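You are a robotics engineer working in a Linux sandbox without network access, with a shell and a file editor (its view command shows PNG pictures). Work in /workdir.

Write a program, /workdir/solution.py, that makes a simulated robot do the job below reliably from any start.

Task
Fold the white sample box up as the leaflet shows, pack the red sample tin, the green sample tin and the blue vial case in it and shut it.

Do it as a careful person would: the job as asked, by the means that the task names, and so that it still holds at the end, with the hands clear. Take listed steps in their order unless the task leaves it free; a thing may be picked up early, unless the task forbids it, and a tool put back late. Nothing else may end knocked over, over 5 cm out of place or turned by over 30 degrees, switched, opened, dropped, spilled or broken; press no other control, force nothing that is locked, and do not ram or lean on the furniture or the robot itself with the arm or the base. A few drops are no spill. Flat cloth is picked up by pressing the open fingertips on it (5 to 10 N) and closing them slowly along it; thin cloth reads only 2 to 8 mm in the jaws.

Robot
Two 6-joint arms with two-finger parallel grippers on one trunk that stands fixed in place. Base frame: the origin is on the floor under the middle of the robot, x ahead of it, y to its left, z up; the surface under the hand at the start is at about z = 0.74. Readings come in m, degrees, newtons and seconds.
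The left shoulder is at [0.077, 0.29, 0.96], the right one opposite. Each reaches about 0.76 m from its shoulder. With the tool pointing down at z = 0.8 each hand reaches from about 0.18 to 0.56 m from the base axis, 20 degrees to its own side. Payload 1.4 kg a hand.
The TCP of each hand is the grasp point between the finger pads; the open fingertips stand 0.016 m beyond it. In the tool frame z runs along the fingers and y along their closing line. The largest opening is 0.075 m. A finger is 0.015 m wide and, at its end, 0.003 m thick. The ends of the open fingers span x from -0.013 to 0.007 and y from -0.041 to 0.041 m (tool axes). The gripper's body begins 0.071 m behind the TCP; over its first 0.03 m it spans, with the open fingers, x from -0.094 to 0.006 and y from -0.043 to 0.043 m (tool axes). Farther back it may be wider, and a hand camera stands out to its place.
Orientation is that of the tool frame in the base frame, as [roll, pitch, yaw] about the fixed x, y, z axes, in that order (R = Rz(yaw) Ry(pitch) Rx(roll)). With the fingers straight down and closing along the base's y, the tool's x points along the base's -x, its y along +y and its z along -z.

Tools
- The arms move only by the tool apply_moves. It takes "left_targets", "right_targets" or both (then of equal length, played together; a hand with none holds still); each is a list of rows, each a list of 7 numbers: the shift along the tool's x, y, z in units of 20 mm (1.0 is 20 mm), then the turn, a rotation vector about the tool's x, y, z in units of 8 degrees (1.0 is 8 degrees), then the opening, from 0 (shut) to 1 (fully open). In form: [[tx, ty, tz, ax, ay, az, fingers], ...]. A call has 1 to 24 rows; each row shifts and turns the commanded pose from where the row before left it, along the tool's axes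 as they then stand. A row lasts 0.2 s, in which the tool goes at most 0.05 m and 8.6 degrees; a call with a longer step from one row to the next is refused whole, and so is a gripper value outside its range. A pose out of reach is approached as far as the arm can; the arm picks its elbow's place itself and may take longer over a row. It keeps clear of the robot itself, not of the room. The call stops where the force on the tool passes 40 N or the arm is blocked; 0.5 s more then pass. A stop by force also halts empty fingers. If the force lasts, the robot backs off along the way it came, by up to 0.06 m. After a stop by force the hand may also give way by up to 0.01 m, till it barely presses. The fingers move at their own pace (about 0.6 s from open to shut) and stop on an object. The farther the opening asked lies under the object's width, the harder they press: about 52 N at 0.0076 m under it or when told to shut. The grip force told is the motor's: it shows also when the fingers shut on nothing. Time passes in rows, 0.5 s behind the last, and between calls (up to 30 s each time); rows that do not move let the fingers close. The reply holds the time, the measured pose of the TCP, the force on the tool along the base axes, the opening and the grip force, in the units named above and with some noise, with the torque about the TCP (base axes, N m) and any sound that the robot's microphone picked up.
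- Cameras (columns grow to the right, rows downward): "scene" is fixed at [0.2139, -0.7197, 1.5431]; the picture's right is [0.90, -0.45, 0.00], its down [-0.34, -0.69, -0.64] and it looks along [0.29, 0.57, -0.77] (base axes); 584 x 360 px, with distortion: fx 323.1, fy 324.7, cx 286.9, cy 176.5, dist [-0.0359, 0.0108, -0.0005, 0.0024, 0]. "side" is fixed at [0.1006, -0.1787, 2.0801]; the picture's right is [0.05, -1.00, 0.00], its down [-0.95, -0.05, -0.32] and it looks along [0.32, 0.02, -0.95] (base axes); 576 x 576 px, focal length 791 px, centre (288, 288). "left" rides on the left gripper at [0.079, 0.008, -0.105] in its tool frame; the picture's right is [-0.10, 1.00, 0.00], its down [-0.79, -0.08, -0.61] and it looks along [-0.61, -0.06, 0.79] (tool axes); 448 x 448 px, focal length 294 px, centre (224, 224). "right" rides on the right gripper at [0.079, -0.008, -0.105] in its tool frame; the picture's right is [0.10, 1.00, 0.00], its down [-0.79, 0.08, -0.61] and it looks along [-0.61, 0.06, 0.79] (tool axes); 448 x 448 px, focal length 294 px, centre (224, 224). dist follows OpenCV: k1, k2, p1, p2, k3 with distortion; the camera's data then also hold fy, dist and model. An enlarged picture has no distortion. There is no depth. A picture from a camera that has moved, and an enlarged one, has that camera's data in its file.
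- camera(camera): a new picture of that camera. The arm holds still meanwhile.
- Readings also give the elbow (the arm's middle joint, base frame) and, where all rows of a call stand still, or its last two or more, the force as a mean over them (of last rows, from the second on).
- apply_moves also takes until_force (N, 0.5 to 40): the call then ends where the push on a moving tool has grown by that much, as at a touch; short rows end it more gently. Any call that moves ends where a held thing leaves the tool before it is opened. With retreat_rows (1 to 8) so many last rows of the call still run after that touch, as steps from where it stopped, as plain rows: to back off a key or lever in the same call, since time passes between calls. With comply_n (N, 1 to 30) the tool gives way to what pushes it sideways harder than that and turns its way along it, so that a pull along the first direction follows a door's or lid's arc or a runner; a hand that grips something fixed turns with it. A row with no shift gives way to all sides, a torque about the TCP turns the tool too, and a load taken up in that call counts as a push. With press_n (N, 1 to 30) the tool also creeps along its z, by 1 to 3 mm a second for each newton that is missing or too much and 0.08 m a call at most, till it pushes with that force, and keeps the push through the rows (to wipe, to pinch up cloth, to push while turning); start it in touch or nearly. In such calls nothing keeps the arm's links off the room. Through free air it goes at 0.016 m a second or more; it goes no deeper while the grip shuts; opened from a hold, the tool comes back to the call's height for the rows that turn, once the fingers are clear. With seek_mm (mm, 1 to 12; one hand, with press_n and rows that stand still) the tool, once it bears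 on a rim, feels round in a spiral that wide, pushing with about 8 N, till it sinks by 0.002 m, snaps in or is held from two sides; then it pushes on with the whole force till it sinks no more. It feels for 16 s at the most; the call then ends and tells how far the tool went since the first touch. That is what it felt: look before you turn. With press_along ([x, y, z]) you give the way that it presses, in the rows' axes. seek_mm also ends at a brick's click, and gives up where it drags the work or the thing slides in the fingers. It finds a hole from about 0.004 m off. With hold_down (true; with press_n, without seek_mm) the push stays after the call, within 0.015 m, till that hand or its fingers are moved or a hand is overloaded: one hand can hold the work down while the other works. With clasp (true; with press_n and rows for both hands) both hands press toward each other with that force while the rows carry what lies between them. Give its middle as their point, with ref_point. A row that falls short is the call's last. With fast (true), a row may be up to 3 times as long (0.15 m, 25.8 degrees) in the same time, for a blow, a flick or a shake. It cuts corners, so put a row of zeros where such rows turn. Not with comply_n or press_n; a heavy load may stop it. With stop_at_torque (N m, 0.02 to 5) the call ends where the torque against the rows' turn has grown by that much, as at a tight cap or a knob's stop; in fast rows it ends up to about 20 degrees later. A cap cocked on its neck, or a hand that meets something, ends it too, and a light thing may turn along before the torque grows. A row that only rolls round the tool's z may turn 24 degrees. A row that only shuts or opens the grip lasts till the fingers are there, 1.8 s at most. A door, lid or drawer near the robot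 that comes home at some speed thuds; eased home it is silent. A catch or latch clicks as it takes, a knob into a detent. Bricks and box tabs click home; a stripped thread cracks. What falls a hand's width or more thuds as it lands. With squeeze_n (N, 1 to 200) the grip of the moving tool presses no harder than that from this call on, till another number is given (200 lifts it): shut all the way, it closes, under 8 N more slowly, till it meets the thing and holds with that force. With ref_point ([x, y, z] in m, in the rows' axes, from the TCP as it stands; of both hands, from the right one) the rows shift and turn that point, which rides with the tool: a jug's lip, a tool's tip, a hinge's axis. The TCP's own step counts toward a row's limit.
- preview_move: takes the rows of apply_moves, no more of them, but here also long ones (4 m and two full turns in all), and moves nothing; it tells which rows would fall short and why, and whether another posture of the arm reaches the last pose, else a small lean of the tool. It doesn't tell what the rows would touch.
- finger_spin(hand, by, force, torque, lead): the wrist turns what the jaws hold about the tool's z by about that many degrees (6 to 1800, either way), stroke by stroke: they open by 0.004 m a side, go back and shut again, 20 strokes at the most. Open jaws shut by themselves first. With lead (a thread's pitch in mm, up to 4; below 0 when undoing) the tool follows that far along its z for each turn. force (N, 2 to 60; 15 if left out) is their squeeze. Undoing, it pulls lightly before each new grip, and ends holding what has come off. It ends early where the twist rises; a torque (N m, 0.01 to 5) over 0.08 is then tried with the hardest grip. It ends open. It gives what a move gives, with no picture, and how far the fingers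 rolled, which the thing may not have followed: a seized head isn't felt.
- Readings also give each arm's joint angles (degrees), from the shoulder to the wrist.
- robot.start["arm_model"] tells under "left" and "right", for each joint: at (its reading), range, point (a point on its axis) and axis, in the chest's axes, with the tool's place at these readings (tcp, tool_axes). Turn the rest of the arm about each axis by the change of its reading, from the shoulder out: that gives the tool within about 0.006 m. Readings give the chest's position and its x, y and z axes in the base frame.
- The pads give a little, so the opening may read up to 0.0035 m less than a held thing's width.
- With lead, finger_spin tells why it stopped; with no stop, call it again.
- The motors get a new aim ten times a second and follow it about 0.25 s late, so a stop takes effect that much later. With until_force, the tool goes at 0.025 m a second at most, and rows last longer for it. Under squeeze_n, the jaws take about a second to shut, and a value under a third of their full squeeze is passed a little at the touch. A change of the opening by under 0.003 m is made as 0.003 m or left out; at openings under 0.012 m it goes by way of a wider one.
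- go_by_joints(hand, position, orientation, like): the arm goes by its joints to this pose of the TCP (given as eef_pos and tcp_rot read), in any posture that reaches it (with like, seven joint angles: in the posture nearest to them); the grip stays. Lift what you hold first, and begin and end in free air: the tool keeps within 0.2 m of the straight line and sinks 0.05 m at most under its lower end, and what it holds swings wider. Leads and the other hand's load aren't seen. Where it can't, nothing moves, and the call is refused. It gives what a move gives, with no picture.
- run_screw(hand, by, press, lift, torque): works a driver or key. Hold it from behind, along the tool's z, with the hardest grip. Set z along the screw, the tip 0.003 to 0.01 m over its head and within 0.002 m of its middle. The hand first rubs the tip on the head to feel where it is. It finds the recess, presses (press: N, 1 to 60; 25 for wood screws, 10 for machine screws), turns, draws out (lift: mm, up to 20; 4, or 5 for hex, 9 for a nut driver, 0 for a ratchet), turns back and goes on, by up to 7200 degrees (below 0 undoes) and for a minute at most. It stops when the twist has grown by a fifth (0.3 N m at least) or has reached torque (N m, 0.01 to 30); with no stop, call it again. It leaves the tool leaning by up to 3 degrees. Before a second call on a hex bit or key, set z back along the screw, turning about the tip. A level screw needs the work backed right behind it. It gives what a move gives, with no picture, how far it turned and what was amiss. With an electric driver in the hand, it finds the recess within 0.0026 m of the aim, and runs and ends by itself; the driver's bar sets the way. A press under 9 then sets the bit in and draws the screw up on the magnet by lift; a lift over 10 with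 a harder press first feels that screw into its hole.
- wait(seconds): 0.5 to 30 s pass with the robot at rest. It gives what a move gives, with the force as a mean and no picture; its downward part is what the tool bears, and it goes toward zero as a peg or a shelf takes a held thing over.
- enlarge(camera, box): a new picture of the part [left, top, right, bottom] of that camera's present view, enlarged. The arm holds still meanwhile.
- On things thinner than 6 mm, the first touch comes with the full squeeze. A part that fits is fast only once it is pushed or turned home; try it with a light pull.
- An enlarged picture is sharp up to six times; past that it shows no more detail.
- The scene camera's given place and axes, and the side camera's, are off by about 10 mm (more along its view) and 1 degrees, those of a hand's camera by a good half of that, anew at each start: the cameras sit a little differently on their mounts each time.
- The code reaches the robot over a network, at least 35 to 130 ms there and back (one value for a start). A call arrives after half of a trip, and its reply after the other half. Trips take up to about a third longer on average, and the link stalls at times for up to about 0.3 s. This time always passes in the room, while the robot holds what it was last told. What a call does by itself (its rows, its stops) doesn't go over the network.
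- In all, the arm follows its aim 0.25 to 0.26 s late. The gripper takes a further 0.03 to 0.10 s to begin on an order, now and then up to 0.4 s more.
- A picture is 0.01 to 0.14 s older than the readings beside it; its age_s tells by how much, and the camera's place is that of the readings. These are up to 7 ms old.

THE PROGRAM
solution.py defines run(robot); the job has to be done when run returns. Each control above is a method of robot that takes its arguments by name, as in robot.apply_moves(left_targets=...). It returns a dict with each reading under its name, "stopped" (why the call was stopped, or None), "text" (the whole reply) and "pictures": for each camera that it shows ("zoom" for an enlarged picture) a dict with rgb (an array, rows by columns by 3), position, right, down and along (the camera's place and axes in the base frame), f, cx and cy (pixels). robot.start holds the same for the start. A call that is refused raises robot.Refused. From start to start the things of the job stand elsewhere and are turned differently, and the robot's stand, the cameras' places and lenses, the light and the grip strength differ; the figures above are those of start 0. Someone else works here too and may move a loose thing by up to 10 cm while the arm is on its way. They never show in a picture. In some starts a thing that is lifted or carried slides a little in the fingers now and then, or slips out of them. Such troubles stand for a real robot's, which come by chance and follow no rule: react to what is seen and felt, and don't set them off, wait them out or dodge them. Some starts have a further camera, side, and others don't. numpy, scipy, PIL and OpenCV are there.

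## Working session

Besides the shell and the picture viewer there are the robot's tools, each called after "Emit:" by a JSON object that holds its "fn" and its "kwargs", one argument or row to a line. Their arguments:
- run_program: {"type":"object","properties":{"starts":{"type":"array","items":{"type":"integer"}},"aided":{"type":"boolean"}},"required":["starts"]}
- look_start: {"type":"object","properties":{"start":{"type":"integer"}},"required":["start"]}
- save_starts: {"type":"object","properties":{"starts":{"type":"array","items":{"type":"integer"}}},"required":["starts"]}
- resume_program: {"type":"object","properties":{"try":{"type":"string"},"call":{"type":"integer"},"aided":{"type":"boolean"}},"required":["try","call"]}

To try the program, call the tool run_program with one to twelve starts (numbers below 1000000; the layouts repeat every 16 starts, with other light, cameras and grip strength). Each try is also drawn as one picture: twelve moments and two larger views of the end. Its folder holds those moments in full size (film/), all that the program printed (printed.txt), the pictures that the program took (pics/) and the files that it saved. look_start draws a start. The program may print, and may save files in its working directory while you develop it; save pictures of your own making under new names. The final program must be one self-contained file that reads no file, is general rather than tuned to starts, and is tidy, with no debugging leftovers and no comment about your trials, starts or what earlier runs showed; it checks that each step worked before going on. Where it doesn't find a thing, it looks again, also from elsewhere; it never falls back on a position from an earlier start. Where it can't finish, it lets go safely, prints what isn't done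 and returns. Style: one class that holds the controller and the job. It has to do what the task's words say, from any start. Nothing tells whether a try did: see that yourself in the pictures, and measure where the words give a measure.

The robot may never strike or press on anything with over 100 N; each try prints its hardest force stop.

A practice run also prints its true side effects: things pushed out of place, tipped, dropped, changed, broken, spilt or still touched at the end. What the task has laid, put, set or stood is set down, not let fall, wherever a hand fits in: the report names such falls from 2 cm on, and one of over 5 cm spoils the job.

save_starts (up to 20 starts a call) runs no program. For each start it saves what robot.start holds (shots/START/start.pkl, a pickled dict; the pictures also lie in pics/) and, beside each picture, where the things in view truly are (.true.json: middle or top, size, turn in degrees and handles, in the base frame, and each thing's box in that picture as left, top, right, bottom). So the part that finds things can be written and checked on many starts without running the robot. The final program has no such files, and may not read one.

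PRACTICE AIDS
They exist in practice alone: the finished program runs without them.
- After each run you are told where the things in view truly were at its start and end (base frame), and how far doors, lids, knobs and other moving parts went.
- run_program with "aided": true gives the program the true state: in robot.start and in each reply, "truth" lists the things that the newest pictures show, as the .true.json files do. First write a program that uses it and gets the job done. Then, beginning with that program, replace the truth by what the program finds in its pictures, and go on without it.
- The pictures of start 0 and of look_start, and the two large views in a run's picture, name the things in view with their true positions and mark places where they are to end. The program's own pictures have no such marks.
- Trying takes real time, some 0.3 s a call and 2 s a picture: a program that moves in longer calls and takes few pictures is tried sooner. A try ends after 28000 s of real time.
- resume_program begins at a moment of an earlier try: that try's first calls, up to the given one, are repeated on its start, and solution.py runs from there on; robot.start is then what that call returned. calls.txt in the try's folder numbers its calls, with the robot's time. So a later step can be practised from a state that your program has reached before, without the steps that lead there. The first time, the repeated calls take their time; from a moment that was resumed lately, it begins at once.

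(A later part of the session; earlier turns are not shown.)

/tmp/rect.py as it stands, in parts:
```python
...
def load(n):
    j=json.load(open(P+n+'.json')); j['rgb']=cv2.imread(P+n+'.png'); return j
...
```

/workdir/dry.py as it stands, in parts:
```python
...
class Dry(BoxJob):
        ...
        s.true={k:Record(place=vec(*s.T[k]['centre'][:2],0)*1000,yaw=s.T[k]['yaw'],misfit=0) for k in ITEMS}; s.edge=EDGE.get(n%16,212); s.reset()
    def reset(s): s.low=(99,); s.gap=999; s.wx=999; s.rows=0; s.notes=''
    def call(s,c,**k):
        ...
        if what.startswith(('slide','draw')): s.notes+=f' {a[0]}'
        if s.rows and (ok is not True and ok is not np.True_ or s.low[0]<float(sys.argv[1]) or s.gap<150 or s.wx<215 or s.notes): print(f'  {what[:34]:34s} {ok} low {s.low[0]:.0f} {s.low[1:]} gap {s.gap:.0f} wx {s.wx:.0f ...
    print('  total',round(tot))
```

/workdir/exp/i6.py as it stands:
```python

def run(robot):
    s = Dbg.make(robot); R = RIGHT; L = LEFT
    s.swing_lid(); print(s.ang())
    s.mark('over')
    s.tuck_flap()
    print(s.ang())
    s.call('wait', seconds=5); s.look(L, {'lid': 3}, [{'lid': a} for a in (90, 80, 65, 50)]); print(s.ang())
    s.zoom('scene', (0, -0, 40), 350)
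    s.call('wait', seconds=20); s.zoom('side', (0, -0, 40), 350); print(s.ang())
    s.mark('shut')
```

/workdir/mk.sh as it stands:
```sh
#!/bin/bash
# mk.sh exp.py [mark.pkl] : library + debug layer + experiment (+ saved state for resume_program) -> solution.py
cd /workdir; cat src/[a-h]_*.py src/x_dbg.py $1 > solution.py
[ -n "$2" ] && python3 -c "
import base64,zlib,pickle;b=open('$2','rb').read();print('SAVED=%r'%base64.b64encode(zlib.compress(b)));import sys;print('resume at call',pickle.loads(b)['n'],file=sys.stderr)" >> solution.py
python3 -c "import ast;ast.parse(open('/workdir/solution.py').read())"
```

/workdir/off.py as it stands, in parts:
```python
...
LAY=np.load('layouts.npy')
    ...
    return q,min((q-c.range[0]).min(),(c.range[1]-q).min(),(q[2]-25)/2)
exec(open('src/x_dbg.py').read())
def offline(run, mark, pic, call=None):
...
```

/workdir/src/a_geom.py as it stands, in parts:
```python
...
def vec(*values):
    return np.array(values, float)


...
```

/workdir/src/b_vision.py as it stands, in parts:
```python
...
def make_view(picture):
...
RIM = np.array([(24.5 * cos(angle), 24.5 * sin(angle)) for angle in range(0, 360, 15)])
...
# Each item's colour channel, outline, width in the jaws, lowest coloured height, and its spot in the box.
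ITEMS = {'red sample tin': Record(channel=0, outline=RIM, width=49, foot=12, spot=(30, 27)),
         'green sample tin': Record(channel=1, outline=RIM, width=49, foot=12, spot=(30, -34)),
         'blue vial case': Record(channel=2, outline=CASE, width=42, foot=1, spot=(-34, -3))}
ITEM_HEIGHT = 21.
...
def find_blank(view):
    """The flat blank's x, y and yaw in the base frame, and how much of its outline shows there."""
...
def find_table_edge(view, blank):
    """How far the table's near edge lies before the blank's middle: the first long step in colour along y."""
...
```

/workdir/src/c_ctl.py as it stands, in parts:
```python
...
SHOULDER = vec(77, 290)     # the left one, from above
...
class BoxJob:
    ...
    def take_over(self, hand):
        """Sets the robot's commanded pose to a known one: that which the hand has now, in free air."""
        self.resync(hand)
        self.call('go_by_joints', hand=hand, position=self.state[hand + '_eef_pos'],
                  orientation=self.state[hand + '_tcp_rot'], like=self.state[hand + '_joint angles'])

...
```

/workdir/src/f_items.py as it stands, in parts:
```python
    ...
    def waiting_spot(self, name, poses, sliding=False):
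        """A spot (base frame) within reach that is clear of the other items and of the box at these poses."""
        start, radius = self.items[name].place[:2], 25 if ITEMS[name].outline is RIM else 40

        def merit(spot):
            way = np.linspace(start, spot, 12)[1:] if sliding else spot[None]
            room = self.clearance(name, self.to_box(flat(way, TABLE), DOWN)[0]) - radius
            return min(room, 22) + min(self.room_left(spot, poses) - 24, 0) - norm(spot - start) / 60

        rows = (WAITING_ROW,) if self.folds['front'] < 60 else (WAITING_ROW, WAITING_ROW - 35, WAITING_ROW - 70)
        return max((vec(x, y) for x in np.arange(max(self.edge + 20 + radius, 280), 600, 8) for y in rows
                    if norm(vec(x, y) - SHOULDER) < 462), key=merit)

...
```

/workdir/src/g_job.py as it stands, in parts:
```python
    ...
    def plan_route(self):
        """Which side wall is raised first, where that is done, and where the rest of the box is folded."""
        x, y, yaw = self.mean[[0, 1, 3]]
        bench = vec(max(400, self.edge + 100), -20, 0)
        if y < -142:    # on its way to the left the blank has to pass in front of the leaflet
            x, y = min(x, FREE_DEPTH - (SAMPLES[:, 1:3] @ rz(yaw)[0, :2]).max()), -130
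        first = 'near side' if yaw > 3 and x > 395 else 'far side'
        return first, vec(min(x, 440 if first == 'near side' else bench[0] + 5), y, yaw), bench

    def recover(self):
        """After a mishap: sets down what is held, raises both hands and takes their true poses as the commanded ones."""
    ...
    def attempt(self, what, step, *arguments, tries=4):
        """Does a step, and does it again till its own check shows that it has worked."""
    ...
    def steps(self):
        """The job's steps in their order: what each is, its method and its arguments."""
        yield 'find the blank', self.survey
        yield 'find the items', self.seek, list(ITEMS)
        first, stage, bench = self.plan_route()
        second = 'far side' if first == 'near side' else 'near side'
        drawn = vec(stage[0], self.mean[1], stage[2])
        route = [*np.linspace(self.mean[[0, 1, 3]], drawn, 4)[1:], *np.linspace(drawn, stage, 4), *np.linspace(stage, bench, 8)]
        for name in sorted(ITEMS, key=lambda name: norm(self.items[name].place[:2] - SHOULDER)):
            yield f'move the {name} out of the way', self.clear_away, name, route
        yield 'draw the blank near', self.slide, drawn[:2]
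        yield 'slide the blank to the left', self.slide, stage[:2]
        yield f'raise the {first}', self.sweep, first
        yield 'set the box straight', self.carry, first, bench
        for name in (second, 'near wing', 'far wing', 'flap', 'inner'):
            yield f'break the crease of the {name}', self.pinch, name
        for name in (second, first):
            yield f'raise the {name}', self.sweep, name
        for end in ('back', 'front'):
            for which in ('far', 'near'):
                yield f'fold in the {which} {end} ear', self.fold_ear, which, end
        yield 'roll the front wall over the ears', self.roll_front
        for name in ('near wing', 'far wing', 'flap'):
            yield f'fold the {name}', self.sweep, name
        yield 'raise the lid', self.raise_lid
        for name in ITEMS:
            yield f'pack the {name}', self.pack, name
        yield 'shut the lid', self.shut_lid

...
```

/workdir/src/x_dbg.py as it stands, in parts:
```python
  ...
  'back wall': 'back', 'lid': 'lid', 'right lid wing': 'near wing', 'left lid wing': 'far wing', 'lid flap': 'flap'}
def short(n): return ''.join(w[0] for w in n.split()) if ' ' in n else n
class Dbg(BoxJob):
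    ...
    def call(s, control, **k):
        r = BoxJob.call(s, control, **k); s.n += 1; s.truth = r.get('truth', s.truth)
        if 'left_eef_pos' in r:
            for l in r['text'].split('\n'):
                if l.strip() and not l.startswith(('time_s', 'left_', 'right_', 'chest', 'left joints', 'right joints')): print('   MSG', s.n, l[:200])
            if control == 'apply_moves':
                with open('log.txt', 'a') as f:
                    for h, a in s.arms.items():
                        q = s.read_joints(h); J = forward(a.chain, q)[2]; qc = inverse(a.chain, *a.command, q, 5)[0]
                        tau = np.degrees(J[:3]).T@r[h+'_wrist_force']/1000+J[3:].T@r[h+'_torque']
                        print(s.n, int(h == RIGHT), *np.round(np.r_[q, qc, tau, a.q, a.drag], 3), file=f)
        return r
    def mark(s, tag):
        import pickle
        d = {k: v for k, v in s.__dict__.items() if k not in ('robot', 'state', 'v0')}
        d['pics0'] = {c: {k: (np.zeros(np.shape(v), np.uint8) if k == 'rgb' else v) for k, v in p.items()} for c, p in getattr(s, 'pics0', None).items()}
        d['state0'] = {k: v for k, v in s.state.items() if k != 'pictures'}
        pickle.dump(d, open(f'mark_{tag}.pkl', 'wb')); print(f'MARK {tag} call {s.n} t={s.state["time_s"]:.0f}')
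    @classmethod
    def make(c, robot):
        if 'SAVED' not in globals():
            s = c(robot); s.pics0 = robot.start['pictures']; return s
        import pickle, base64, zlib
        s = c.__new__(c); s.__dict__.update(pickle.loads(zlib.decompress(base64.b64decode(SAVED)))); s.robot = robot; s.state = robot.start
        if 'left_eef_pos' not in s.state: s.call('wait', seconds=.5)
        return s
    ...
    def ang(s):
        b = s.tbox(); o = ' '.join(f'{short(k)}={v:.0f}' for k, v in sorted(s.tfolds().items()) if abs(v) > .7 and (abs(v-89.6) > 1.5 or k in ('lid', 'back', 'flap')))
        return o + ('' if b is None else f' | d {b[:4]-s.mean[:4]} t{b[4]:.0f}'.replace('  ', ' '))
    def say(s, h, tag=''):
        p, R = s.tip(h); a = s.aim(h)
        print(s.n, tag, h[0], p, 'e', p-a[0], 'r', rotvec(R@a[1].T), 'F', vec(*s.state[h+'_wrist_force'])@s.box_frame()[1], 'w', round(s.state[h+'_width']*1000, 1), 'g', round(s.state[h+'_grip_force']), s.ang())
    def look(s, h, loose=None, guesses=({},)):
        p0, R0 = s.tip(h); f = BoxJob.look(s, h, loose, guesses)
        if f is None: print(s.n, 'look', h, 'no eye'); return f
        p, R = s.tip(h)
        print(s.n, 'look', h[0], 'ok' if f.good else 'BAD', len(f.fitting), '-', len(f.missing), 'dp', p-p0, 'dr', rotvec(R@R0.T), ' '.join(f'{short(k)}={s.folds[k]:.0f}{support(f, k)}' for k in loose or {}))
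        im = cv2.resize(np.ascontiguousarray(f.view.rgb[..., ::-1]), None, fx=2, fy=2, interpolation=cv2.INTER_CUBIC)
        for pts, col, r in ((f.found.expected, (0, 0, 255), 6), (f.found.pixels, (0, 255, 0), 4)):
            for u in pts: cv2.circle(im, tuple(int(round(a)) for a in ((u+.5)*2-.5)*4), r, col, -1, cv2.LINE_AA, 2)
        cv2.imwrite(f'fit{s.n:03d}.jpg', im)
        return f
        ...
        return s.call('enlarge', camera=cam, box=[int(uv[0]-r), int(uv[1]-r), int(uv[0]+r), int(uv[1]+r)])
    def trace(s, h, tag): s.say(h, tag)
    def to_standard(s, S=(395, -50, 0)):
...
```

```bash
cd /workdir && python3 - <<'E'
def sub(f,a,b,n=1):
    s=open(f).read(); assert s.count(a)>=1,(f,a); open(f,'w').write(s.replace(a,b) if n==0 else s.replace(a,b,n))
sub('src/g_job.py','''        """Which side wall is raised first, where that is done, and where the rest of the box is folded."""''',
'''        """Which side wall is raised first and where that is done, where the second is, and where the rest is folded."""''')
sub('src/g_job.py','bench = vec(max(400, self.edge + 100), -20, 0)','straight, bench = vec(max(402, self.edge + 92), -58, 0), vec(max(386, self.edge + 86), -8, 0)')
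sub('src/g_job.py',"else bench[0] + 5), y, yaw), bench","else straight[0] + 5), y, yaw), straight, bench")
sub('src/g_job.py',"first, stage, bench = self","first, stage, straight, bench = self")
sub('src/g_job.py',"*np.linspace(stage, bench, 8)]","*np.linspace(stage, straight, 8), bench]")
sub('src/g_job.py',"self.carry, first, bench","self.carry, first, straight")
sub('src/g_job.py',"""        for end in ('back', 'front'):
""","""        yield 'slide the box toward the left hand', self.slide, bench[:2]
        for end in ('back', 'front'):
""")
sub('src/b_vision.py',"spot=(30, 27)","spot=(-30, 27)")
sub('src/b_vision.py',"spot=(30, -34)","spot=(-30, -34)")
sub('src/b_vision.py',"spot=(-34, -3)","spot=(34, 8)")
sub('src/f_items.py',"start, radius = self.items[name].place[:2], 25 if ITEMS[name].outline is RIM else 40",
"start, (radius, reach) = self.items[name].place[:2], (25, 460) if ITEMS[name].outline is RIM else (40, 420)")
sub('src/f_items.py',"- SHOULDER) < 462","- SHOULDER) < reach")
E
cat src/[a-h]_*.py | sed -n 1385,1392p; python3 dry.py 3 2 2>&1 | tail -5
```

```text
        if self.has(name):
            fit, arm = self.look(LEFT), self.arms[LEFT]
            if not fit.good:
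                raise Mishap('the box is not where it was')
            found = find_item(fit.view, name, DOWN @ arm.mount.turn, DOWN @ (arm.eye - TIP))
            self.trace(LEFT, {name: found})
            if found and found.misfit < 3:
                spot = spot - turn @ DOWN @ vec(np.clip(found.place[0], -15, 15), 0, 0)
  File "/workdir/dry.py", line 49, in <module>
    try: ok=step(*a); ok=ok or step(*a)
            ~~~~^^^^
  File "<string>", line 1389, in pack
TypeError: unsupported operand type(s) for -: 'NoneType' and 'float'
```

```bash
cd /workdir && sed -i 's/^    def reset(s): s.low/    def find_mount(s,h,v): BoxJob.find_mount(s,h,v); s.arms[h].eye=s.arms[h].mount.eye\n    def reset(s): s.low/' dry.py && sed -i 's/s.gap<150/s.gap<105/; s/or s.notes): print/or s.notes and what[0] in "mp" and ("draw" in s.notes or what[0]=="m")): print/' dry.py && (python3 dry.py 1.5 0 1 2 3 4 5 6 7 > /tmp/d1 2>&1 & python3 dry.py 1.5 8 9 10 11 12 13 14 15 > /tmp/d2 2>&1; wait); cat /tmp/d1 /tmp/d2 | grep -v "raise the lid.*True\|shut the lid.*True\|roll the.*True\|near wing   .*True low 1 ('L3\|total" | sed 's/sample //; s/out of.*True/ True/; s/  */ /g' | cut -c1-170
```

```text
== layout 0 [ 515. -199.1] -14.0 edge 312
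 move the green tin True low 10 ('L6', ([-112., 264., 85.])) gap 426 wx 377 17s put [469. 250.]
 move the red tin True low 2 ('L6', ([-91., 440., 85.])) gap 524 wx 552 15s draw [554. 121.]->[533. 250.] lean 10
 draw the blank near True low -0 ('L6', ([-91., 440., 96.])) gap 524 wx 393 14s [ 409. -199.]
 pack the blue vial case True low 12 ('L6', ([34., 8., 72.])) gap 327 wx 391 36s draw [654. 147.]->[476. 180.] lean 30 put [431. 8.]
== layout 1 [412.6 -60. ] -348.0 edge 262
 move the blue vial case True low 12 ('L3', ([-71., 209., 220.])) gap 442 wx 350 19s put [322. 250.]
 move the green tin True low 28 ('L6', ([ 88., 274., 85.])) gap 566 wx 405 15s put [443. 250.]
 break the crease of the far side True low 0 ('R6', ([109., -45., 85.])) gap 364 wx 337 21s
 break the crease of the near wing True low 0 ('R6', ([109., -45., 85.])) gap 385 wx 331 22s
 fold in the near front ear True low 4 ('L5', ([-99., 112., 73.])) gap 105 wx 324 26s
 pack the red tin True low 4 ('L6', ([147., 250., 85.])) gap 383 wx 379 33s draw [609. 261.]->[531. 250.] lean 15 put [354. 27.]
== layout 2 [ 460.1 -202.6] -344.0 edge 312
 move the green tin True low 5 ('L6', ([104., 274., 85.])) gap 431 wx 378 17s put [485. 250.]
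 break the crease of the far side True low -1 ('R6', ([109., -45., 85.])) gap 364 wx 339 21s
 break the crease of the near wing True low -1 ('R6', ([109., -45., 85.])) gap 386 wx 333 22s
 pack the red tin True low 3 ('L6', ([120., 180., 85.])) gap 383 wx 394 33s draw [646. 112.]->[517. 180.] lean 30 put [367. 27.]
 pack the blue vial case True low 9 ('L6', ([ 81., -32., 92.])) gap 327 wx 391 37s draw [637. -30.]->[476. 180.] lean 40 put [431. 8.]
== layout 3 [ 458.4 -235.2] -11.0 edge 262
 move the green tin True low 12 ('L3', ([-225., 328., 220.])) gap 450 wx 378 16s put [387. 250.]
 move the red tin True low 29 ('L6', ([-137., 281., 85.])) gap 392 wx 398 17s put [315. 250.]
 move the blue vial case True low 8 ('L6', ([ 32., 352., 101.])) gap 508 wx 398 17s draw [557. 104.]->[490. 250.] lean 10
 fold in the near front ear True low 4 ('L5', ([-99., 112., 73.])) gap 105 wx 324 26s
== layout 4 [ 445.6 -242.6] -337.0 edge 262
 move the red tin True low 12 ('L3', ([ 11., 400., 220.])) gap 431 wx 378 16s put [395. 250.]
 move the green tin True low 6 ('L6', ([105., 241., 85.])) gap 364 wx 478 17s put [467. 250.]
 raise the far side True low -1 ('R6', ([162., -45., 85.])) gap 246 wx 355 53s
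 pack the blue vial case True low 9 ('L6', ([265., 96., 101.])) gap 327 wx 377 38s draw [649. 95.]->[482. 180.] lean 30 put [418. 7.]
== layout 5 [ 492.5 -259.5] -359.0 edge 262
 move the green tin True low 2 ('L6', ([ 16., 379., 85.])) gap 446 wx 378 17s put [499. 250.]
 move the red tin True low 4 ('L6', ([-11., 250., 85.])) gap 370 wx 510 18s put [427. 250.]
 move the blue vial case True low 6 ('L6', ([110., 271., 101.])) gap 443 wx 319 19s draw [597. 14.]->[322. 250.] lean 25
 fold in the near front ear True low 4 ('L5', ([-99., 112., 73.])) gap 105 wx 324 26s
== layout 6 [ 352.9 -139.3] -336.0 edge 212
 move the green tin True low 8 ('L6', ([236., 129., 85.])) gap 447 wx 378 18s put [512. 250.]
 pack the red tin True low 12 ('L6', ([270., 136., 101.])) gap 383 wx 380 34s draw [654. 135.]->[496. 180.] lean 30 put [354. 26.]
== layout 7 [459.1 -33.1] -354.0 edge 312
 move the blue vial case True low 11 ('L6', ([202., 26., 101.])) gap 449 wx 377 20s draw [657. 14.]->[476. 250.] lean 40
 break the crease of the far side True low -1 ('R6', ([109., -45., 85.])) gap 364 wx 339 21s
 break the crease of the near wing True low -1 ('R6', ([109., -45., 85.])) gap 386 wx 333 22s
 pack the green tin True low 2 ('L6', ([120., 180., 85.])) gap 323 wx 391 36s draw [630. 142.]->[517. 180.] lean 25 put [367. -34.]
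== layout 8 [507. -41.4] -331.0 edge 312
 find the blank True low 1 ('R6', ([-48., -38., 120.])) gap 261 wx 340 11s
 move the red tin True low 12 ('L3', ([-98., 250., 220.])) gap 449 wx 377 16s put [357. 250.]
 raise the near side True low 1 ('R3', ([-108., -35., 16.])) gap 114 wx 316 54s
 break the crease of the far side True low -1 ('R6', ([109., -45., 85.])) gap 364 wx 339 21s
 break the crease of the near wing True low -1 ('R6', ([109., -45., 85.])) gap 386 wx 333 22s
 pack the blue vial case True low 12 ('L6', ([34., 8., 72.])) gap 327 wx 391 35s draw [551. 266.]->[492. 250.] lean 10 put [431. 8.]
== layout 9 [ 388.9 -339.7] -6.0 edge 212
 move the green tin True low 12 ('L3', ([-138., 458., 220.])) gap 354 wx 334 17s put [280. 250.]
 move the red tin True low 28 ('L6', ([-32., 450., 85.])) gap 433 wx 363 16s put [400. 250.]
 move the blue vial case True low 11 ('L6', ([ 72., 460., 85.])) gap 498 wx 483 18s put [488. 250.]
== layout 10 [ 479.9 -111.3] -3.0 edge 212
 find the blank True low 1 ('L3', ([-232., 191., 290.])) gap 213 wx 321 11s
 move the green tin True low 12 ('L3', ([-192., 231., 220.])) gap 422 wx 377 16s put [344. 250.]
 move the blue vial case True low 23 ('L6', ([-27., 360., 72.])) gap 469 wx 427 19s put [472. 250.]
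 move the red tin True low 4 ('L6', ([ 29., 363., 85.])) gap 531 wx 545 15s draw [591. 116.]->[528. 250.] lean 15
== layout 11 [ 468.1 -181.7] -355.0 edge 262
 move the green tin True low 7 ('L6', ([ 77., 321., 85.])) gap 450 wx 378 17s put [515. 250.]
 break the crease of the far side True low 1 ('R6', ([109., -45., 85.])) gap 364 wx 337 21s
 break the crease of the near wing True low 1 ('R6', ([109., -45., 85.])) gap 385 wx 331 22s
 fold in the near front ear True low 4 ('L5', ([-99., 112., 73.])) gap 105 wx 324 26s
 pack the blue vial case True low 14 ('L6', ([239., 126., 101.])) gap 327 wx 377 36s draw [623. 126.]->[482. 180.] lean 25 put [418. 8.]
== layout 12 [ 407.5 -133. ] -27.0 edge 212
 move the red tin True low 12 ('L3', ([-215., 186., 220.])) gap 447 wx 377 16s put [336. 250.]
 move the green tin True low 4 ('L6', ([-41., 311., 85.])) gap 526 wx 419 16s put [440. 250.]
 fold in the near front ear True low 4 ('L5', ([-99., 112., 73.])) gap 105 wx 324 26s
== layout 13 [ 433.1 -218. ] -30.0 edge 212
 move the red tin True low 12 ('L3', ([-289., 235., 220.])) gap 450 wx 378 15s put [352. 250.]
 move the green tin True low 26 ('L6', ([-180., 264., 85.])) gap 430 wx 435 16s put [424. 250.]
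 move the blue vial case True low 9 ('L5', ([-88., 281., 85.])) gap 454 wx 362 19s put [280. 250.]
 fold in the near front ear True low 4 ('L5', ([-99., 112., 73.])) gap 105 wx 324 26s
== layout 14 [448.5 -40.7] -21.0 edge 262
 find the blank True low 1 ('L3', ([-237., 219., 297.])) gap 285 wx 339 11s
 move the green tin True low 12 ('L3', ([-200., 106., 220.])) gap 449 wx 377 16s put [459. 250.]
 fold in the near front ear True low 4 ('L5', ([-99., 112., 73.])) gap 105 wx 324 26s
 pack the blue vial case True low 15 ('L6', ([34., 8., 72.])) gap 327 wx 377 35s draw [550. 235.]->[490. 250.] lean 10 put [418. 7.]
== layout 15 [353. -45.2] -352.0 edge 212
 fold in the near front ear True low 4 ('L5', ([-99., 112., 73.])) gap 105 wx 324 26s
 pack the red tin True low 4 ('L6', ([144., 251., 85.])) gap 383 wx 380 33s draw [588. 240.]->[528. 250.] lean 10 put [354. 26.]
```

```bash
cd /workdir && python3 - <<'E'
s=open('src/x_dbg.py').read()
a=s.index('    def trace(s, h, tag)')
s=s[:a]+'''    def titem(s, n):
        for t in s.truth or []:
            if t['name'] == n: return vec(t['centre'][0]*1000, t['centre'][1]*1000, t['centre'][2]*1000-750.5, t['yaw'], t['tilt'])
    def trace(s, h, tag):
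        if h is None:
            log('==', s.n, f't={s.state["time_s"]:.0f}', tag, s.ang())
            if tag.startswith('MISHAP'): print(' ', s.n, s.last, tag[:150])
            elif tag == getattr(s, 'last', None): print(' ', s.n, 'again:', tag)
            else: s.last = tag
        elif isinstance(tag, dict):
            log(s.n, 'items', *(f'{n[0]} {f.place} y{f.yaw%180:.0f} m{f.misfit:.1f} T{s.titem(n)};' for n, f in tag.items() if f))
        else: s.say(h, tag)
    def go(s, until=None):
        try:
            if not hasattr(s, 'todo'):
                for h in s.arms: s.take_over(h)
                g = s.steps()
                for _ in range(2):
                    what, step, *a = next(g); s.attempt(what, step, *a)
                s.todo = [(k+2, what, step.__name__, a) for k, (what, step, *a) in enumerate(g)]
                log('edge', s.edge, 'route', s.plan_route())
            while s.todo and s.todo[0][0] != until:
                k, what, step, a = s.todo[0]; s.mark(k); s.last = None
                s.attempt(what, getattr(s, step), *a); s.todo.pop(0)
            s.mark(until or 'end')
            print('DONE', f't={s.state["time_s"]:.0f}', s.ang())
        except (Unfinished, s.robot.Refused) as trouble:
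            print('FAILED', s.n, getattr(s, 'todo', [[0]])[0][0], trouble, s.ang())
        if until is None:
            with suppress(Mishap, s.robot.Refused): s.recover()
'''
s=s.replace("def short(n)","def log(*a):\n    with open('dbg.txt', 'a') as f: print(*a, file=f)\ndef short(n)")
s=s.replace("print('   MSG'","log('   MSG'").replace("print(f'MARK","log(f'MARK").replace("print(s.n, tag","log(s.n, tag").replace("print(s.n, 'look'","log(s.n, 'look'")
a=s.index("            if control == 'apply_moves':"); b=s.index('        return r\n')
s=s[:a]+s[b:]
open('src/x_dbg.py','w').write(s)
open('exp/all.py','w').write('\n\ndef run(robot):\n    Dbg.make(robot).go()\n')
E
./mk.sh exp/all.py && python3 - <<'E'
exec(open('/workdir/off.py').read())
EDGE={0:312,2:312,7:312,8:312,1:262,3:262,4:262,5:262,11:262,14:262}
o=[]
for n in range(32):
    st=pickle.load(open(f'shots/{n}/start.pkl','rb')); r=[]
    for c in ('side','scene'):
        v=make_view(st['pictures'][c]); sc,p=find_blank(v); r.append(round(LAY[n%16][0]*1000-find_table_edge(v,p)-EDGE.get(n%16,212)))
    o.append((n,*r))
print(o)
E
```

```text
Traceback (most recent call last):
  File "<stdin>", line 5, in <module>
FileNotFoundError: [Errno 2] No such file or directory: 'shots/17/start.pkl'
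```

```bash
cd /workdir && ls shots | tr '\n' ' '; python3 - <<'E'
exec(open('/workdir/off.py').read())
EDGE={0:312,2:312,7:312,8:312,1:262,3:262,4:262,5:262,11:262,14:262}
o=[]
for n in sorted(map(int,os.listdir('shots'))):
    st=pickle.load(open(f'shots/{n}/start.pkl','rb')); r=[]
    for c in ('side','scene'):
        v=make_view(st['pictures'][c]); sc,p=find_blank(v); r.append(round(LAY[n%16][0]*1000-find_table_edge(v,p)-EDGE.get(n%16,212)))
    o.append((n,*r))
print(o)
E
```

```text
0 1 10 1000 101 11 118 12 123455 13 135 14 15 16 2 2001 3 30002 33 4 400003 5 50 500012 6 67 7 77773 8 84 9 999998 [(0, 7, 7), (1, 19, 19), (2, 0, 4), (3, 12, 4), (4, 0, 0), (5, 11, 7), (6, 5, 5), (7, 11, 3), (8, -1, -1), (9, 9, 21), (10, 88, 128), (11, 6, 10), (12, 3, 7), (13, 9, 1), (14, 15, 11), (15, 17, 5), (16, 3, 123), (33, 19, 7), (50, 0, 92), (67, 8, 0), (84, 8, -4), (101, 7, 3), (118, 5, 1), (135, 15, 15), (1000, 7, -1), (2001, 15, 11), (30002, 16, 8), (77773, 1, -3), (123455, 13, 13), (400003, 8, 0), (500012, 11, 3), (999998, 7, -5)]
```

Emit:
{"fn": "run_program", "kwargs": {
  "starts": [15,3],
  "aided": true
}}

```text
start 15: the program ran to its end; ended at 627 s after 293 calls; force stops 0; side effects: none; picture: runs/065_start15/film.png
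truly, at the start (base frame, m): white sample box middle [0.353, -0.045, 0.741], turned -172.0 degrees; red sample tin middle [0.588, 0.24, 0.75], turned 145.0 degrees; white sample box inside top [0.353, -0.047, 0.743], turned -172.0 degrees; green sample tin middle [0.267, 0.242, 0.75], turned -108.0 degrees; blue vial case middle [0.358, 0.295, 0.75], turned -3.0 degrees; white sample box right side middle [0.243, -0.061, 0.741], turned to 0.0 degrees (shut 90.0, open 0.0); white sample box right front ear middle [0.228, 0.045, 0.741], turned to -0.0 degrees (shut 90.0, open 0.0); white sample box front wall middle [0.338, 0.06, 0.741], turned to -0.0 degrees (shut 90.0, open 0.0); white sample box wall top middle [0.334, 0.088, 0.741], turned to -0.0 degrees (shut 90.0, open 0.0); white sample box inner wall middle [0.33, 0.115, 0.741], turned to 0.0 degrees (shut 90.0, open 0.0); white sample box right back ear middle [0.258, -0.166, 0.741], turned to 0.0 degrees (shut 90.0, open 0.0); white sample box back wall middle [0.368, -0.15, 0.741], turned to -0.0 degrees (shut 90.0, open 0.0); white sample box left side middle [0.463, -0.029, 0.741], turned to 0.0 degrees (shut 90.0, open 0.0); white sample box left front ear middle [0.447, 0.077, 0.741], turned to -0.0 degrees (shut 90.0, open 0.0); white sample box left back ear middle [0.478, -0.134, 0.741], turned to 0.0 degrees (shut 90.0, open 0.0); white sample box right lid wing middle [0.283, -0.268, 0.741], turned to 0.0 degrees (shut 90.0, open 0.0)
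truly, at the end (base frame, m): white sample box middle [0.401, -0.018, 0.741], turned 179.0 degrees; red sample tin middle [0.588, 0.24, 0.75], turned 145.0 degrees; white sample box inside top [0.401, -0.02, 0.743], turned 179.0 degrees; green sample tin middle [0.267, 0.242, 0.75], turned -108.0 degrees; blue vial case middle [0.358, 0.295, 0.75], turned -3.0 degrees; white sample box wall top middle [0.403, 0.06, 0.791], turned to 87.9 degrees (shut 90.0, open 0.0); white sample box inner wall middle [0.403, 0.056, 0.767], turned to 91.3 degrees (shut 90.0, open 0.0); white sample box front wall middle [0.403, 0.064, 0.766], turned to 89.4 degrees (shut 90.0, open 0.0); white sample box left side middle [0.488, -0.02, 0.766], turned to 89.2 degrees (shut 90.0, open 0.0); white sample box left front ear middle [0.46, 0.059, 0.766], turned to 89.6 degrees (shut 90.0, open 0.0); white sample box right side middle [0.315, -0.017, 0.766], turned to 89.9 degrees (shut 90.0, open 0.0); white sample box right front ear middle [0.345, 0.061, 0.766], turned to 89.6 degrees (shut 90.0, open 0.0); white sample box left back ear middle [0.459, -0.099, 0.766], turned to 87.7 degrees (shut 90.0, open 0.0); white sample box right back ear middle [0.341, -0.094, 0.766], turned to 92.4 degrees (shut 90.0, open 0.0); white sample box lid flap middle [0.396, -0.304, 0.794], turned to 67.6 degrees (shut 90.0, open 0.0); white sample box back wall middle [0.399, -0.124, 0.746], turned to 10.2 degrees (shut 90.0, open 0.0)
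truly, parts that move: white sample box right side turns from 90 (shut) to 0 (open) degrees: 0 at the start, 0 to 159.2 on the way, 89.9 at the end; white sample box right front ear turns from 90 (shut) to 0 (open) degrees: -0 at the start, -72.7 to 152.5 on the way, 89.6 at the end; white sample box front wall turns from 90 (shut) to 0 (open) degrees: -0 at the start, -0.4 to 90.7 on the way, 89.4 at the end; white sample box wall top turns from 90 (shut) to 0 (open) degrees: -0 at the start, -0.4 to 88.7 on the way, 87.9 at the end; white sample box inner wall turns from 90 (shut) to 0 (open) degrees: 0 at the start, -0.1 to 132.9 on the way, 91.3 at the end; white sample box right back ear turns from 90 (shut) to 0 (open) degrees: 0 at the start, -72.7 to 159.9 on the way, 92.4 at the end; white sample box back wall turns from 90 (shut) to 0 (open) degrees: -0 at the start, -1.4 to 10.2 on the way, 10.2 at the end; white sample box left side turns from 90 (shut) to 0 (open) degrees: 0 at the start, 0 to 159.5 on the way, 89.2 at the end
  35 again: raise the far side
  207 again: fold the near wing
  221 again: fold the far wing
  228 again: fold the far wing
  235 again: fold the far wing
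  253 raise the lid MISHAP the box is not where it was
  259 again: raise the lid
  270 again: raise the lid
  272 raise the lid MISHAP the box is not where it was
  278 again: raise the lid
  281 raise the lid MISHAP the box is not where it was
FAILED 287 25 could not raise the lid: the box is not where it was back=10 fbe=88 flap=68 inner=91 nbe=92 top=88 | d [ 5.9 9.1 -3.1 1.1] t0

start 3: the program ran to its end; ended at 818 s after 397 calls; force stops 0; side effects: none; picture: runs/065_start3/film.png
truly, at the start (base frame, m): white sample box middle [0.458, -0.235, 0.741], turned 169.0 degrees; red sample tin middle [0.377, 0.067, 0.75], turned 139.0 degrees; white sample box inside top [0.458, -0.237, 0.743], turned 169.0 degrees; green sample tin middle [0.39, 0.223, 0.75], turned 59.0 degrees; blue vial case middle [0.557, 0.104, 0.75], turned 110.0 degrees; white sample box right side middle [0.349, -0.214, 0.741], turned to 0.0 degrees (shut 90.0, open 0.0); white sample box right front ear middle [0.37, -0.109, 0.741], turned to -0.0 degrees (shut 90.0, open 0.0); white sample box front wall middle [0.478, -0.131, 0.741], turned to -0.0 degrees (shut 90.0, open 0.0); white sample box wall top middle [0.484, -0.103, 0.741], turned to -0.0 degrees (shut 90.0, open 0.0); white sample box right back ear middle [0.33, -0.318, 0.741], turned to 0.0 degrees (shut 90.0, open 0.0); white sample box inner wall middle [0.489, -0.077, 0.741], turned to 0.0 degrees (shut 90.0, open 0.0); white sample box back wall middle [0.438, -0.34, 0.741], turned to -0.0 degrees (shut 90.0, open 0.0); white sample box left side middle [0.568, -0.256, 0.741], turned to 0.0 degrees (shut 90.0, open 0.0); white sample box left front ear middle [0.588, -0.151, 0.741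], turned to -0.0 degrees (shut 90.0, open 0.0); white sample box right lid wing middle [0.32, -0.423, 0.741], turned to 0.0 degrees (shut 90.0, open 0.0); white sample box left back ear middle [0.548, -0.36, 0.741], turned to 0.0 degrees (shut 90.0, open 0.0)
truly, at the end (base frame, m): white sample box middle [0.392, -0.005, 0.742], turned 179.0 degrees; red sample tin middle [0.436, 0.307, 0.75], turned 82.0 degrees; white sample box inside top [0.392, -0.007, 0.743], turned 179.0 degrees; green sample tin middle [0.357, 0.264, 0.75], turned 92.0 degrees; blue vial case middle [0.411, 0.248, 0.75], turned 110.0 degrees; white sample box wall top middle [0.393, 0.074, 0.791], turned to 88.0 degrees (shut 90.0, open 0.0); white sample box inner wall middle [0.393, 0.07, 0.767], turned to 91.2 degrees (shut 90.0, open 0.0); white sample box front wall middle [0.393, 0.077, 0.766], turned to 89.4 degrees (shut 90.0, open 0.0); white sample box left side middle [0.478, -0.006, 0.766], turned to 89.2 degrees (shut 90.0, open 0.0); white sample box left front ear middle [0.45, 0.073, 0.766], turned to 89.6 degrees (shut 90.0, open 0.0); white sample box right side middle [0.306, -0.004, 0.766], turned to 91.0 degrees (shut 90.0, open 0.0); white sample box right front ear middle [0.336, 0.074, 0.766], turned to 89.6 degrees (shut 90.0, open 0.0); white sample box left back ear middle [0.45, -0.084, 0.766], turned to 89.0 degrees (shut 90.0, open 0.0); white sample box right back ear middle [0.332, -0.081, 0.766], turned to 92.7 degrees (shut 90.0, open 0.0); white sample box back wall middle [0.39, -0.111, 0.742], turned to -0.1 degrees (shut 90.0, open 0.0); white sample box lid flap middle [0.387, -0.296, 0.76], turned to 68.2 degrees (shut 90.0, open 0.0)
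truly, parts that move: white sample box right side turns from 90 (shut) to 0 (open) degrees: 0 at the start, 0 to 159.6 on the way, 91 at the end; white sample box right front ear turns from 90 (shut) to 0 (open) degrees: -0 at the start, -74.3 to 153.5 on the way, 89.6 at the end; white sample box front wall turns from 90 (shut) to 0 (open) degrees: -0 at the start, -0.3 to 90.7 on the way, 89.4 at the end; white sample box wall top turns from 90 (shut) to 0 (open) degrees: -0 at the start, -0.6 to 88.8 on the way, 88 at the end; white sample box right back ear turns from 90 (shut) to 0 (open) degrees: 0 at the start, -74.2 to 160 on the way, 92.7 at the end; white sample box inner wall turns from 90 (shut) to 0 (open) degrees: 0 at the start, 0 to 131.6 on the way, 91.2 at the end; white sample box back wall turns from 90 (shut) to 0 (open) degrees: -0 at the start, -1.4 to 0.2 on the way, -0.1 at the end; white sample box left side turns from 90 (shut) to 0 (open) degrees: 0 at the start, 0 to 159.4 on the way, 89.2 at the end
  28 again: move the red sample tin out of the way
  65 again: slide the blank to the left
  72 again: slide the blank to the left
  101 again: raise the far side
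  228 again: slide the box toward the left hand
  321 again: fold the near wing
  335 again: fold the far wing
  342 again: fold the far wing
  360 raise the lid MISHAP the box is not where it was
  366 again: raise the lid
  368 raise the lid MISHAP the box is not where it was
  374 again: raise the lid
  376 raise the lid MISHAP the box is not where it was
  382 again: raise the lid
  385 raise the lid MISHAP the box is not where it was
FAILED 391 25 could not raise the lid: the box is not where it was flap=68 inner=91 nbe=93 top=88 | d [-0.2 8.4 -1.1 1. ] t0
```

```bash
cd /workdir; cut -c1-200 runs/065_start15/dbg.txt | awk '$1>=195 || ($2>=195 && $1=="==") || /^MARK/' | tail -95
```

```text
MARK 3 call 12 t=16
== 12 t=16 move the blue vial case out of the way  | d [ 4.3 -0.7 -0.3 0.5] t0
MARK 4 call 12 t=16
== 12 t=16 move the red sample tin out of the way  | d [ 4.3 -0.7 -0.3 0.5] t0
MARK 5 call 12 t=16
== 12 t=16 draw the blank near  | d [ 4.3 -0.7 -0.3 0.5] t0
MARK 6 call 12 t=16
== 12 t=16 slide the blank to the left  | d [ 4.3 -0.7 -0.3 0.5] t0
MARK 7 call 12 t=16
== 12 t=16 raise the far side  | d [ 4.3 -0.7 -0.3 0.5] t0
== 35 t=72 raise the far side fbe=-11 ffe=-11 fs=84 | d [ 6.4 4.5 -0.4 1.4] t0
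MARK 8 call 42 t=89
== 42 t=89 set the box straight fbe=-39 ffe=-39 fs=93 | d [ 6.1 4.1 -0.4 1.5] t0
MARK 9 call 50 t=105
== 50 t=105 break the crease of the near side fbe=-39 ffe=-39 fs=88 | d [6.5 5.9 0.6 1.8] t0
MARK 10 call 60 t=126
== 60 t=126 break the crease of the near wing fbe=-39 fs=88 ns=20 | d [ 6.6 6.1 -0.9 1. ] t0
MARK 11 call 70 t=148
== 70 t=148 break the crease of the far wing fbe=-39 fs=88 ns=20 nw=24 | d [ 7.6 7.7 -0.3 1.3] t0
MARK 12 call 80 t=170
== 80 t=170 break the crease of the flap fbe=-39 fs=88 fw=27 ns=20 nw=24 | d [ 9.  7.4 -0.5 1.8] t0
MARK 13 call 90 t=193
== 90 t=193 break the crease of the inner fbe=-39 fs=88 fw=27 flap=26 nw=24 | d [ 9.4 7.4 -0.5 0.5] t0
MARK 14 call 102 t=218
== 102 t=218 raise the near side ffe=-39 fs=88 fw=27 flap=26 inner=21 ns=20 nw=24 | d [ 8.1 10.3 -0.2 1.8] t0
MARK 15 call 113 t=244
== 113 t=244 raise the far side fbe=-39 ffe=-39 fs=88 inner=21 nbe=-38 nfe=-38 nw=24 | d [ 8.  8.8 -1.2 1.3] t0
MARK 16 call 113 t=244
== 113 t=244 slide the box toward the left hand fbe=-39 ffe=-39 fs=88 inner=21 nbe=-38 nfe=-38 nw=24 | d [ 8.  8.8 -1.2 1.3] t0
MARK 17 call 122 t=261
== 122 t=261 fold in the far back ear fbe=-39 ffe=-39 fs=88 inner=21 nbe=-38 nfe=-38 | d [ 7.8 5.1 -1.3 1.1] t0
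MARK 18 call 137 t=299
== 137 t=299 fold in the near back ear fbe=88 ffe=-39 fs=87 fw=27 front=1 inner=21 nbe=-38 nfe=-38 | d [ 5.7 8.5 -1.2 1.2] t0
MARK 19 call 148 t=326
== 148 t=326 fold in the far front ear fbe=88 ffe=-38 fs=87 front=1 inner=21 nbe=93 nfe=-38 nw=24 | d [ 6.2 7. -1.8 1.5] t0
MARK 20 call 164 t=364
== 164 t=364 fold in the near front ear fbe=88 ffe=88 fs=86 inner=21 nbe=93 nfe=-38 | d [ 5.1 9.6 -1.8 1.8] t0
MARK 21 call 174 t=389
== 174 t=389 roll the front wall over the ears fbe=88 ffe=88 fs=86 inner=21 nbe=93 | d [ 6.1 8.9 -2.2 1.7] t0
   MSG 193 heard: click, click
MARK 22 call 195 t=428
== 195 t=428 fold the near wing fbe=88 nbe=93 | d [ 6.4 7.8 -2.3 1.5] t0
199 look l ok 96 - 3 dp [ 1.1  0.9 -1.1] dr [ 0.3 -0.  -0.6] 
202 look r ok 123 - 54 dp [1.9 0.4 0.1] dr [-0.1 -0.2  0.5] nw=25(47, 0)
203 low r [-129.  -215.3    7.9] e [-0.1 -0.3 -1.7] r [-0.   0.5  0.1] F [-2.4  0.2  2.1] w 0.0 g 39 fbe=88 fw=27 flap=25 nbe=93 nw=24 | d [ 9.3 7.9 -1.4 1.1] t0
205 peak r [-112.8 -220.3    4.3] e [-58.6  -5.3  -9.8] r [-0.6 12.1 -0.6] F [-10.6  -0.1   6.2] w 0.0 g 39 fbe=88 fw=27 flap=25 nbe=93 nw=14 | d [ 8.3 9.9 -1.4 4.1] t0
207 look r ok 96 - 27 dp [-10.9   4.7   0.4] dr [ 0.  -0.2 -3.1] nw=27(46, 0)
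== 207 t=458 fold the near wing fbe=88 fw=27 flap=25 nbe=93 nw=27 | d [ 7.6 8.9 -1.6 1.1] t0
209 look r ok 124 - 51 dp [ 0.4 -0.8 -0. ] dr [-0.1 -0.   0.1] nw=27(47, 0)
210 low r [-127.8 -213.8    9.4] e [ 0.3  1.2 -1. ] r [0.3 0.5 0.2] F [-2.9  0.2  0.7] w 0.0 g 39 fbe=88 fw=27 flap=25 nbe=93 nw=27 | d [ 7.6 8.9 -1.6 1.2] t0
212 peak r [ -52.  -214.7    9.7] e [ 2.3  0.3 -4.4] r [ 0.4 -0.2  0.4] F [-4.6  1.2  3. ] w 0.0 g 40 fbe=88 fw=27 flap=25 nbe=93 nw=166 | d [ 7.6 8.9 -1.6 1.2] t0
214 look r ok 79 - 42 dp [-0.7  0.2  0.2] dr [ 0.1 -0.1 -0.3] nw=98(33, 14)
MARK 23 call 214 t=475
== 214 t=475 fold the far wing fbe=88 fw=27 flap=25 nbe=93 nw=97 | d [ 7.6 8.4 -1.7 0.9] t0
216 look r ok 58 - 4 dp [-0.8  3.6  0.8] dr [0.1 0.1 0.6] fw=26(46, 0)
217 low r [ 129.4 -205.8    3.7] e [-3.  -0.8 -6.4] r [-0.1  0.7  0.2] F [ 6.9 -0.7 -1.9] w 0.0 g 39 fbe=88 fw=27 flap=25 nbe=93 nw=97 | d [ 6.2 9.2 -1.7 1.2] t0
219 peak r [  78.7 -209.5    8.2] e [23.7 -4.5 -7.7] r [-1.5 -5.4  0.3] F [9.  0.  3.7] w 0.0 g 39 fbe=88 fw=88 flap=25 nbe=92 nw=97 | d [ 9.2 8.2 -1.7 -1.8] t0
221 look r ok 63 - 7 dp [8.7 7.1 0.1] dr [ 0.  -0.   2.8] fw=50(47, 0)
== 221 t=494 fold the far wing fbe=88 fw=48 flap=25 nbe=92 nw=97 | d [ 8.2 9.4 -1.7 0.9] t0
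223 look r ok 59 - 6 dp [-0.1  0.8  0.4] dr [ 0.1 -0.   0.1] fw=50(47, 0)
224 low r [ 120.9 -208.3   18.3] e [-1.8 -2.1 -4.4] r [-0.4  0.8 -0.1] F [ 6.5  0.8 -1.5] w 0.0 g 39 fbe=88 fw=48 flap=25 nbe=92 nw=97 | d [ 7.9 9.6 -1.8 1. ] t0
226 peak r [  81.3 -208.8    4.7] e [ 26.3  -3.8 -11.3] r [-0.6 -5.9  0.5] F [9.1 0.7 2.2] w 0.0 g 38 fbe=88 flap=25 nbe=92 nw=97 | d [ 8.9 8.6 -2.8 -1. ] t0
228 look r ok 64 - 7 dp [ 6.6  5.6 -0.1] dr [0.  0.  2.4] fw=54(47, 0)
== 228 t=511 fold the far wing fbe=88 fw=52 flap=25 nbe=92 nw=97 | d [ 8.3 9.3 -1.8 1.3] t0
230 look r ok 60 - 6 dp [-0.2  0.6  0.2] dr [0.1 0.  0. ] fw=53(47, 0)
231 low r [ 118.7 -206.9   19.7] e [-2.2 -1.1 -4.5] r [-0.2  0.8  0. ] F [ 5.8 -0.4 -0.9] w 0.0 g 39 fbe=88 fw=52 flap=25 nbe=92 nw=97 | d [ 8.  9.4 -1.8 1.4] t0
233 peak r [  86.3 -207.7    5.1] e [ 31.2  -2.4 -10.9] r [-0.6 -6.9  0.4] F [8.5 1.8 1.7] w 0.0 g 39 fbe=88 flap=25 nbe=92 nw=97 top=88 | d [ 8.  9.4 -1.8 1.4] t0
235 look r ok 64 - 7 dp [1.3 2.1 0.3] dr [ 0.  -0.   0.7] fw=59(46, 1)
== 235 t=528 fold the far wing fbe=88 fw=58 flap=25 nbe=92 nw=97 top=88 | d [ 8.  9.2 -1.8 1. ] t0
237 look r ok 59 - 8 dp [-0.4  0.4  0. ] dr [0. 0. 0.] fw=59(46, 1)
238 low r [ 115.7 -207.    22.2] e [-1.8 -1.4 -4.4] r [-0.3  0.8 -0. ] F [ 5.6  1.  -2.4] w 0.0 g 39 fbe=88 fw=58 flap=25 nbe=92 nw=97 top=88 | d [ 7.7 9.3 -1.8 1. ] t0
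240 peak r [  58.4 -207.3    7.1] e [ 3.2 -1.3 -8.9] r [-0.6 -0.8  0.7] F [6.2 0.7 2. ] w 0.0 g 40 fbe=88 fw=167 flap=25 inner=91 nbe=92 nw=97 top=88 | d [ 7.7 9.3 -1.8 1. ] t0
242 look r ok 58 - 13 dp [0.5 0.7 0.3] dr [ 0.  -0.   0.1] fw=98(40, 7)
MARK 24 call 242 t=544
== 242 t=544 fold the flap fbe=88 fw=98 flap=25 inner=91 nbe=92 nw=97 top=88 | d [ 7.4 9.6 -1.8 1.2] t0
244 look r ok 87 - 13 dp [0.3 0.9 0.7] dr [ 0.3 -0.2 -0. ] flap=26(41, 1)
245 low r [  -1.1 -329.4    8.6] e [-1.1 -1.2 -1.3] r [0.  0.4 0.1] F [-0.7 -0.2  1.7] w 0.0 g 40 fbe=88 fw=98 flap=25 inner=91 nbe=92 nw=97 top=88 | d [ 7.5 9.5 -1.8 1.1] t0
247 peak r [  -1.5 -267.3   29.8] e [-1.7  6.5 -0.9] r [1.5 0.2 0.1] F [ 1.1 -3.7  0.9] w 0.0 g 39 fbe=88 fw=98 flap=118 inner=91 nbe=92 nw=97 top=88 | d [ 7.5 9.5 -1.8 1.1] t0
249 look r ok 67 - 13 dp [-0.6 -1.1  0.5] dr [-0.  -0.1 -0.1] flap=69(0, 0)
MARK 25 call 249 t=561
== 249 t=561 raise the lid fbe=88 fw=98 flap=68 inner=91 nbe=92 nw=97 top=88 | d [ 7.  8.6 -1.8 1.1] t0
253 look l BAD 95 - 122 dp [0. 0. 0.] dr [-0. -0.  0.] 
== 253 t=568 MISHAP the box is not where it was fbe=88 flap=68 inner=91 nbe=92 top=88 | d [ 7.  8.6 -1.8 1.1] t0
== 259 t=576 raise the lid fbe=88 flap=68 inner=91 nbe=92 top=88 | d [ 7.  8.6 -1.8 1.1] t0
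261 look l ok 99 - 115 dp [0.6 0.5 0.9] dr [-0.  -0.3  0.1] 
264 look r ok 72 - 45 dp [-0.5  0.1  0.5] dr [ 0.2  0.  -0. ] flap=69(0, 0)
266 flap held r [  -1.9 -289.5   19.5] e [-1.9  0.6  0.2] r [ 0.2  0.4 -0.4] F [ 1.6 -1.6  3.2] w 2.3 g 52 fbe=88 flap=69 inner=91 nbe=92 top=88 | d [ 6.2 9.1 -2.8 1.1] t0
267 lifted r [  -1.3 -208.9  168.8] e [-1.3 -1.   0.6] r [ 0.2  0.  -0.1] F [-3.3 -2.  -3.8] w 2.7 g 22 fbe=88 flap=65 inner=91 lid=12 nbe=92 top=88 | d [ 6.2 9.1 -2.8 1.1] t0
270 look r ok 138 - 61 dp [-0.   1.1  1. ] dr [ 0.3 -0.2 -0.2] back=10(18, 0) lid=-1(0, 0) flap=68(40, 8)
== 270 t=597 raise the lid back=10 fbe=88 flap=68 inner=91 nbe=92 top=88 | d [ 5.9 9.1 -3.1 1.1] t0
272 look r BAD 52 - 72 dp [-0.1 -0.1 -0.1] dr [-0.  0.  0.] flap=68(14, 24)
== 272 t=599 MISHAP the box is not where it was back=10 fbe=88 flap=68 inner=91 nbe=92 top=88 | d [ 5.9 9.1 -3.1 1.1] t0
== 278 t=609 raise the lid back=10 fbe=88 flap=68 inner=91 nbe=92 top=88 | d [ 5.9 9.1 -3.1 1.1] t0
281 look l BAD 84 - 122 dp [-0.1  0.  -0.1] dr [-0.  0. -0.] 
== 281 t=612 MISHAP the box is not where it was back=10 fbe=88 flap=68 inner=91 nbe=92 top=88 | d [ 5.9 9.1 -3.1 1.1] t0
```

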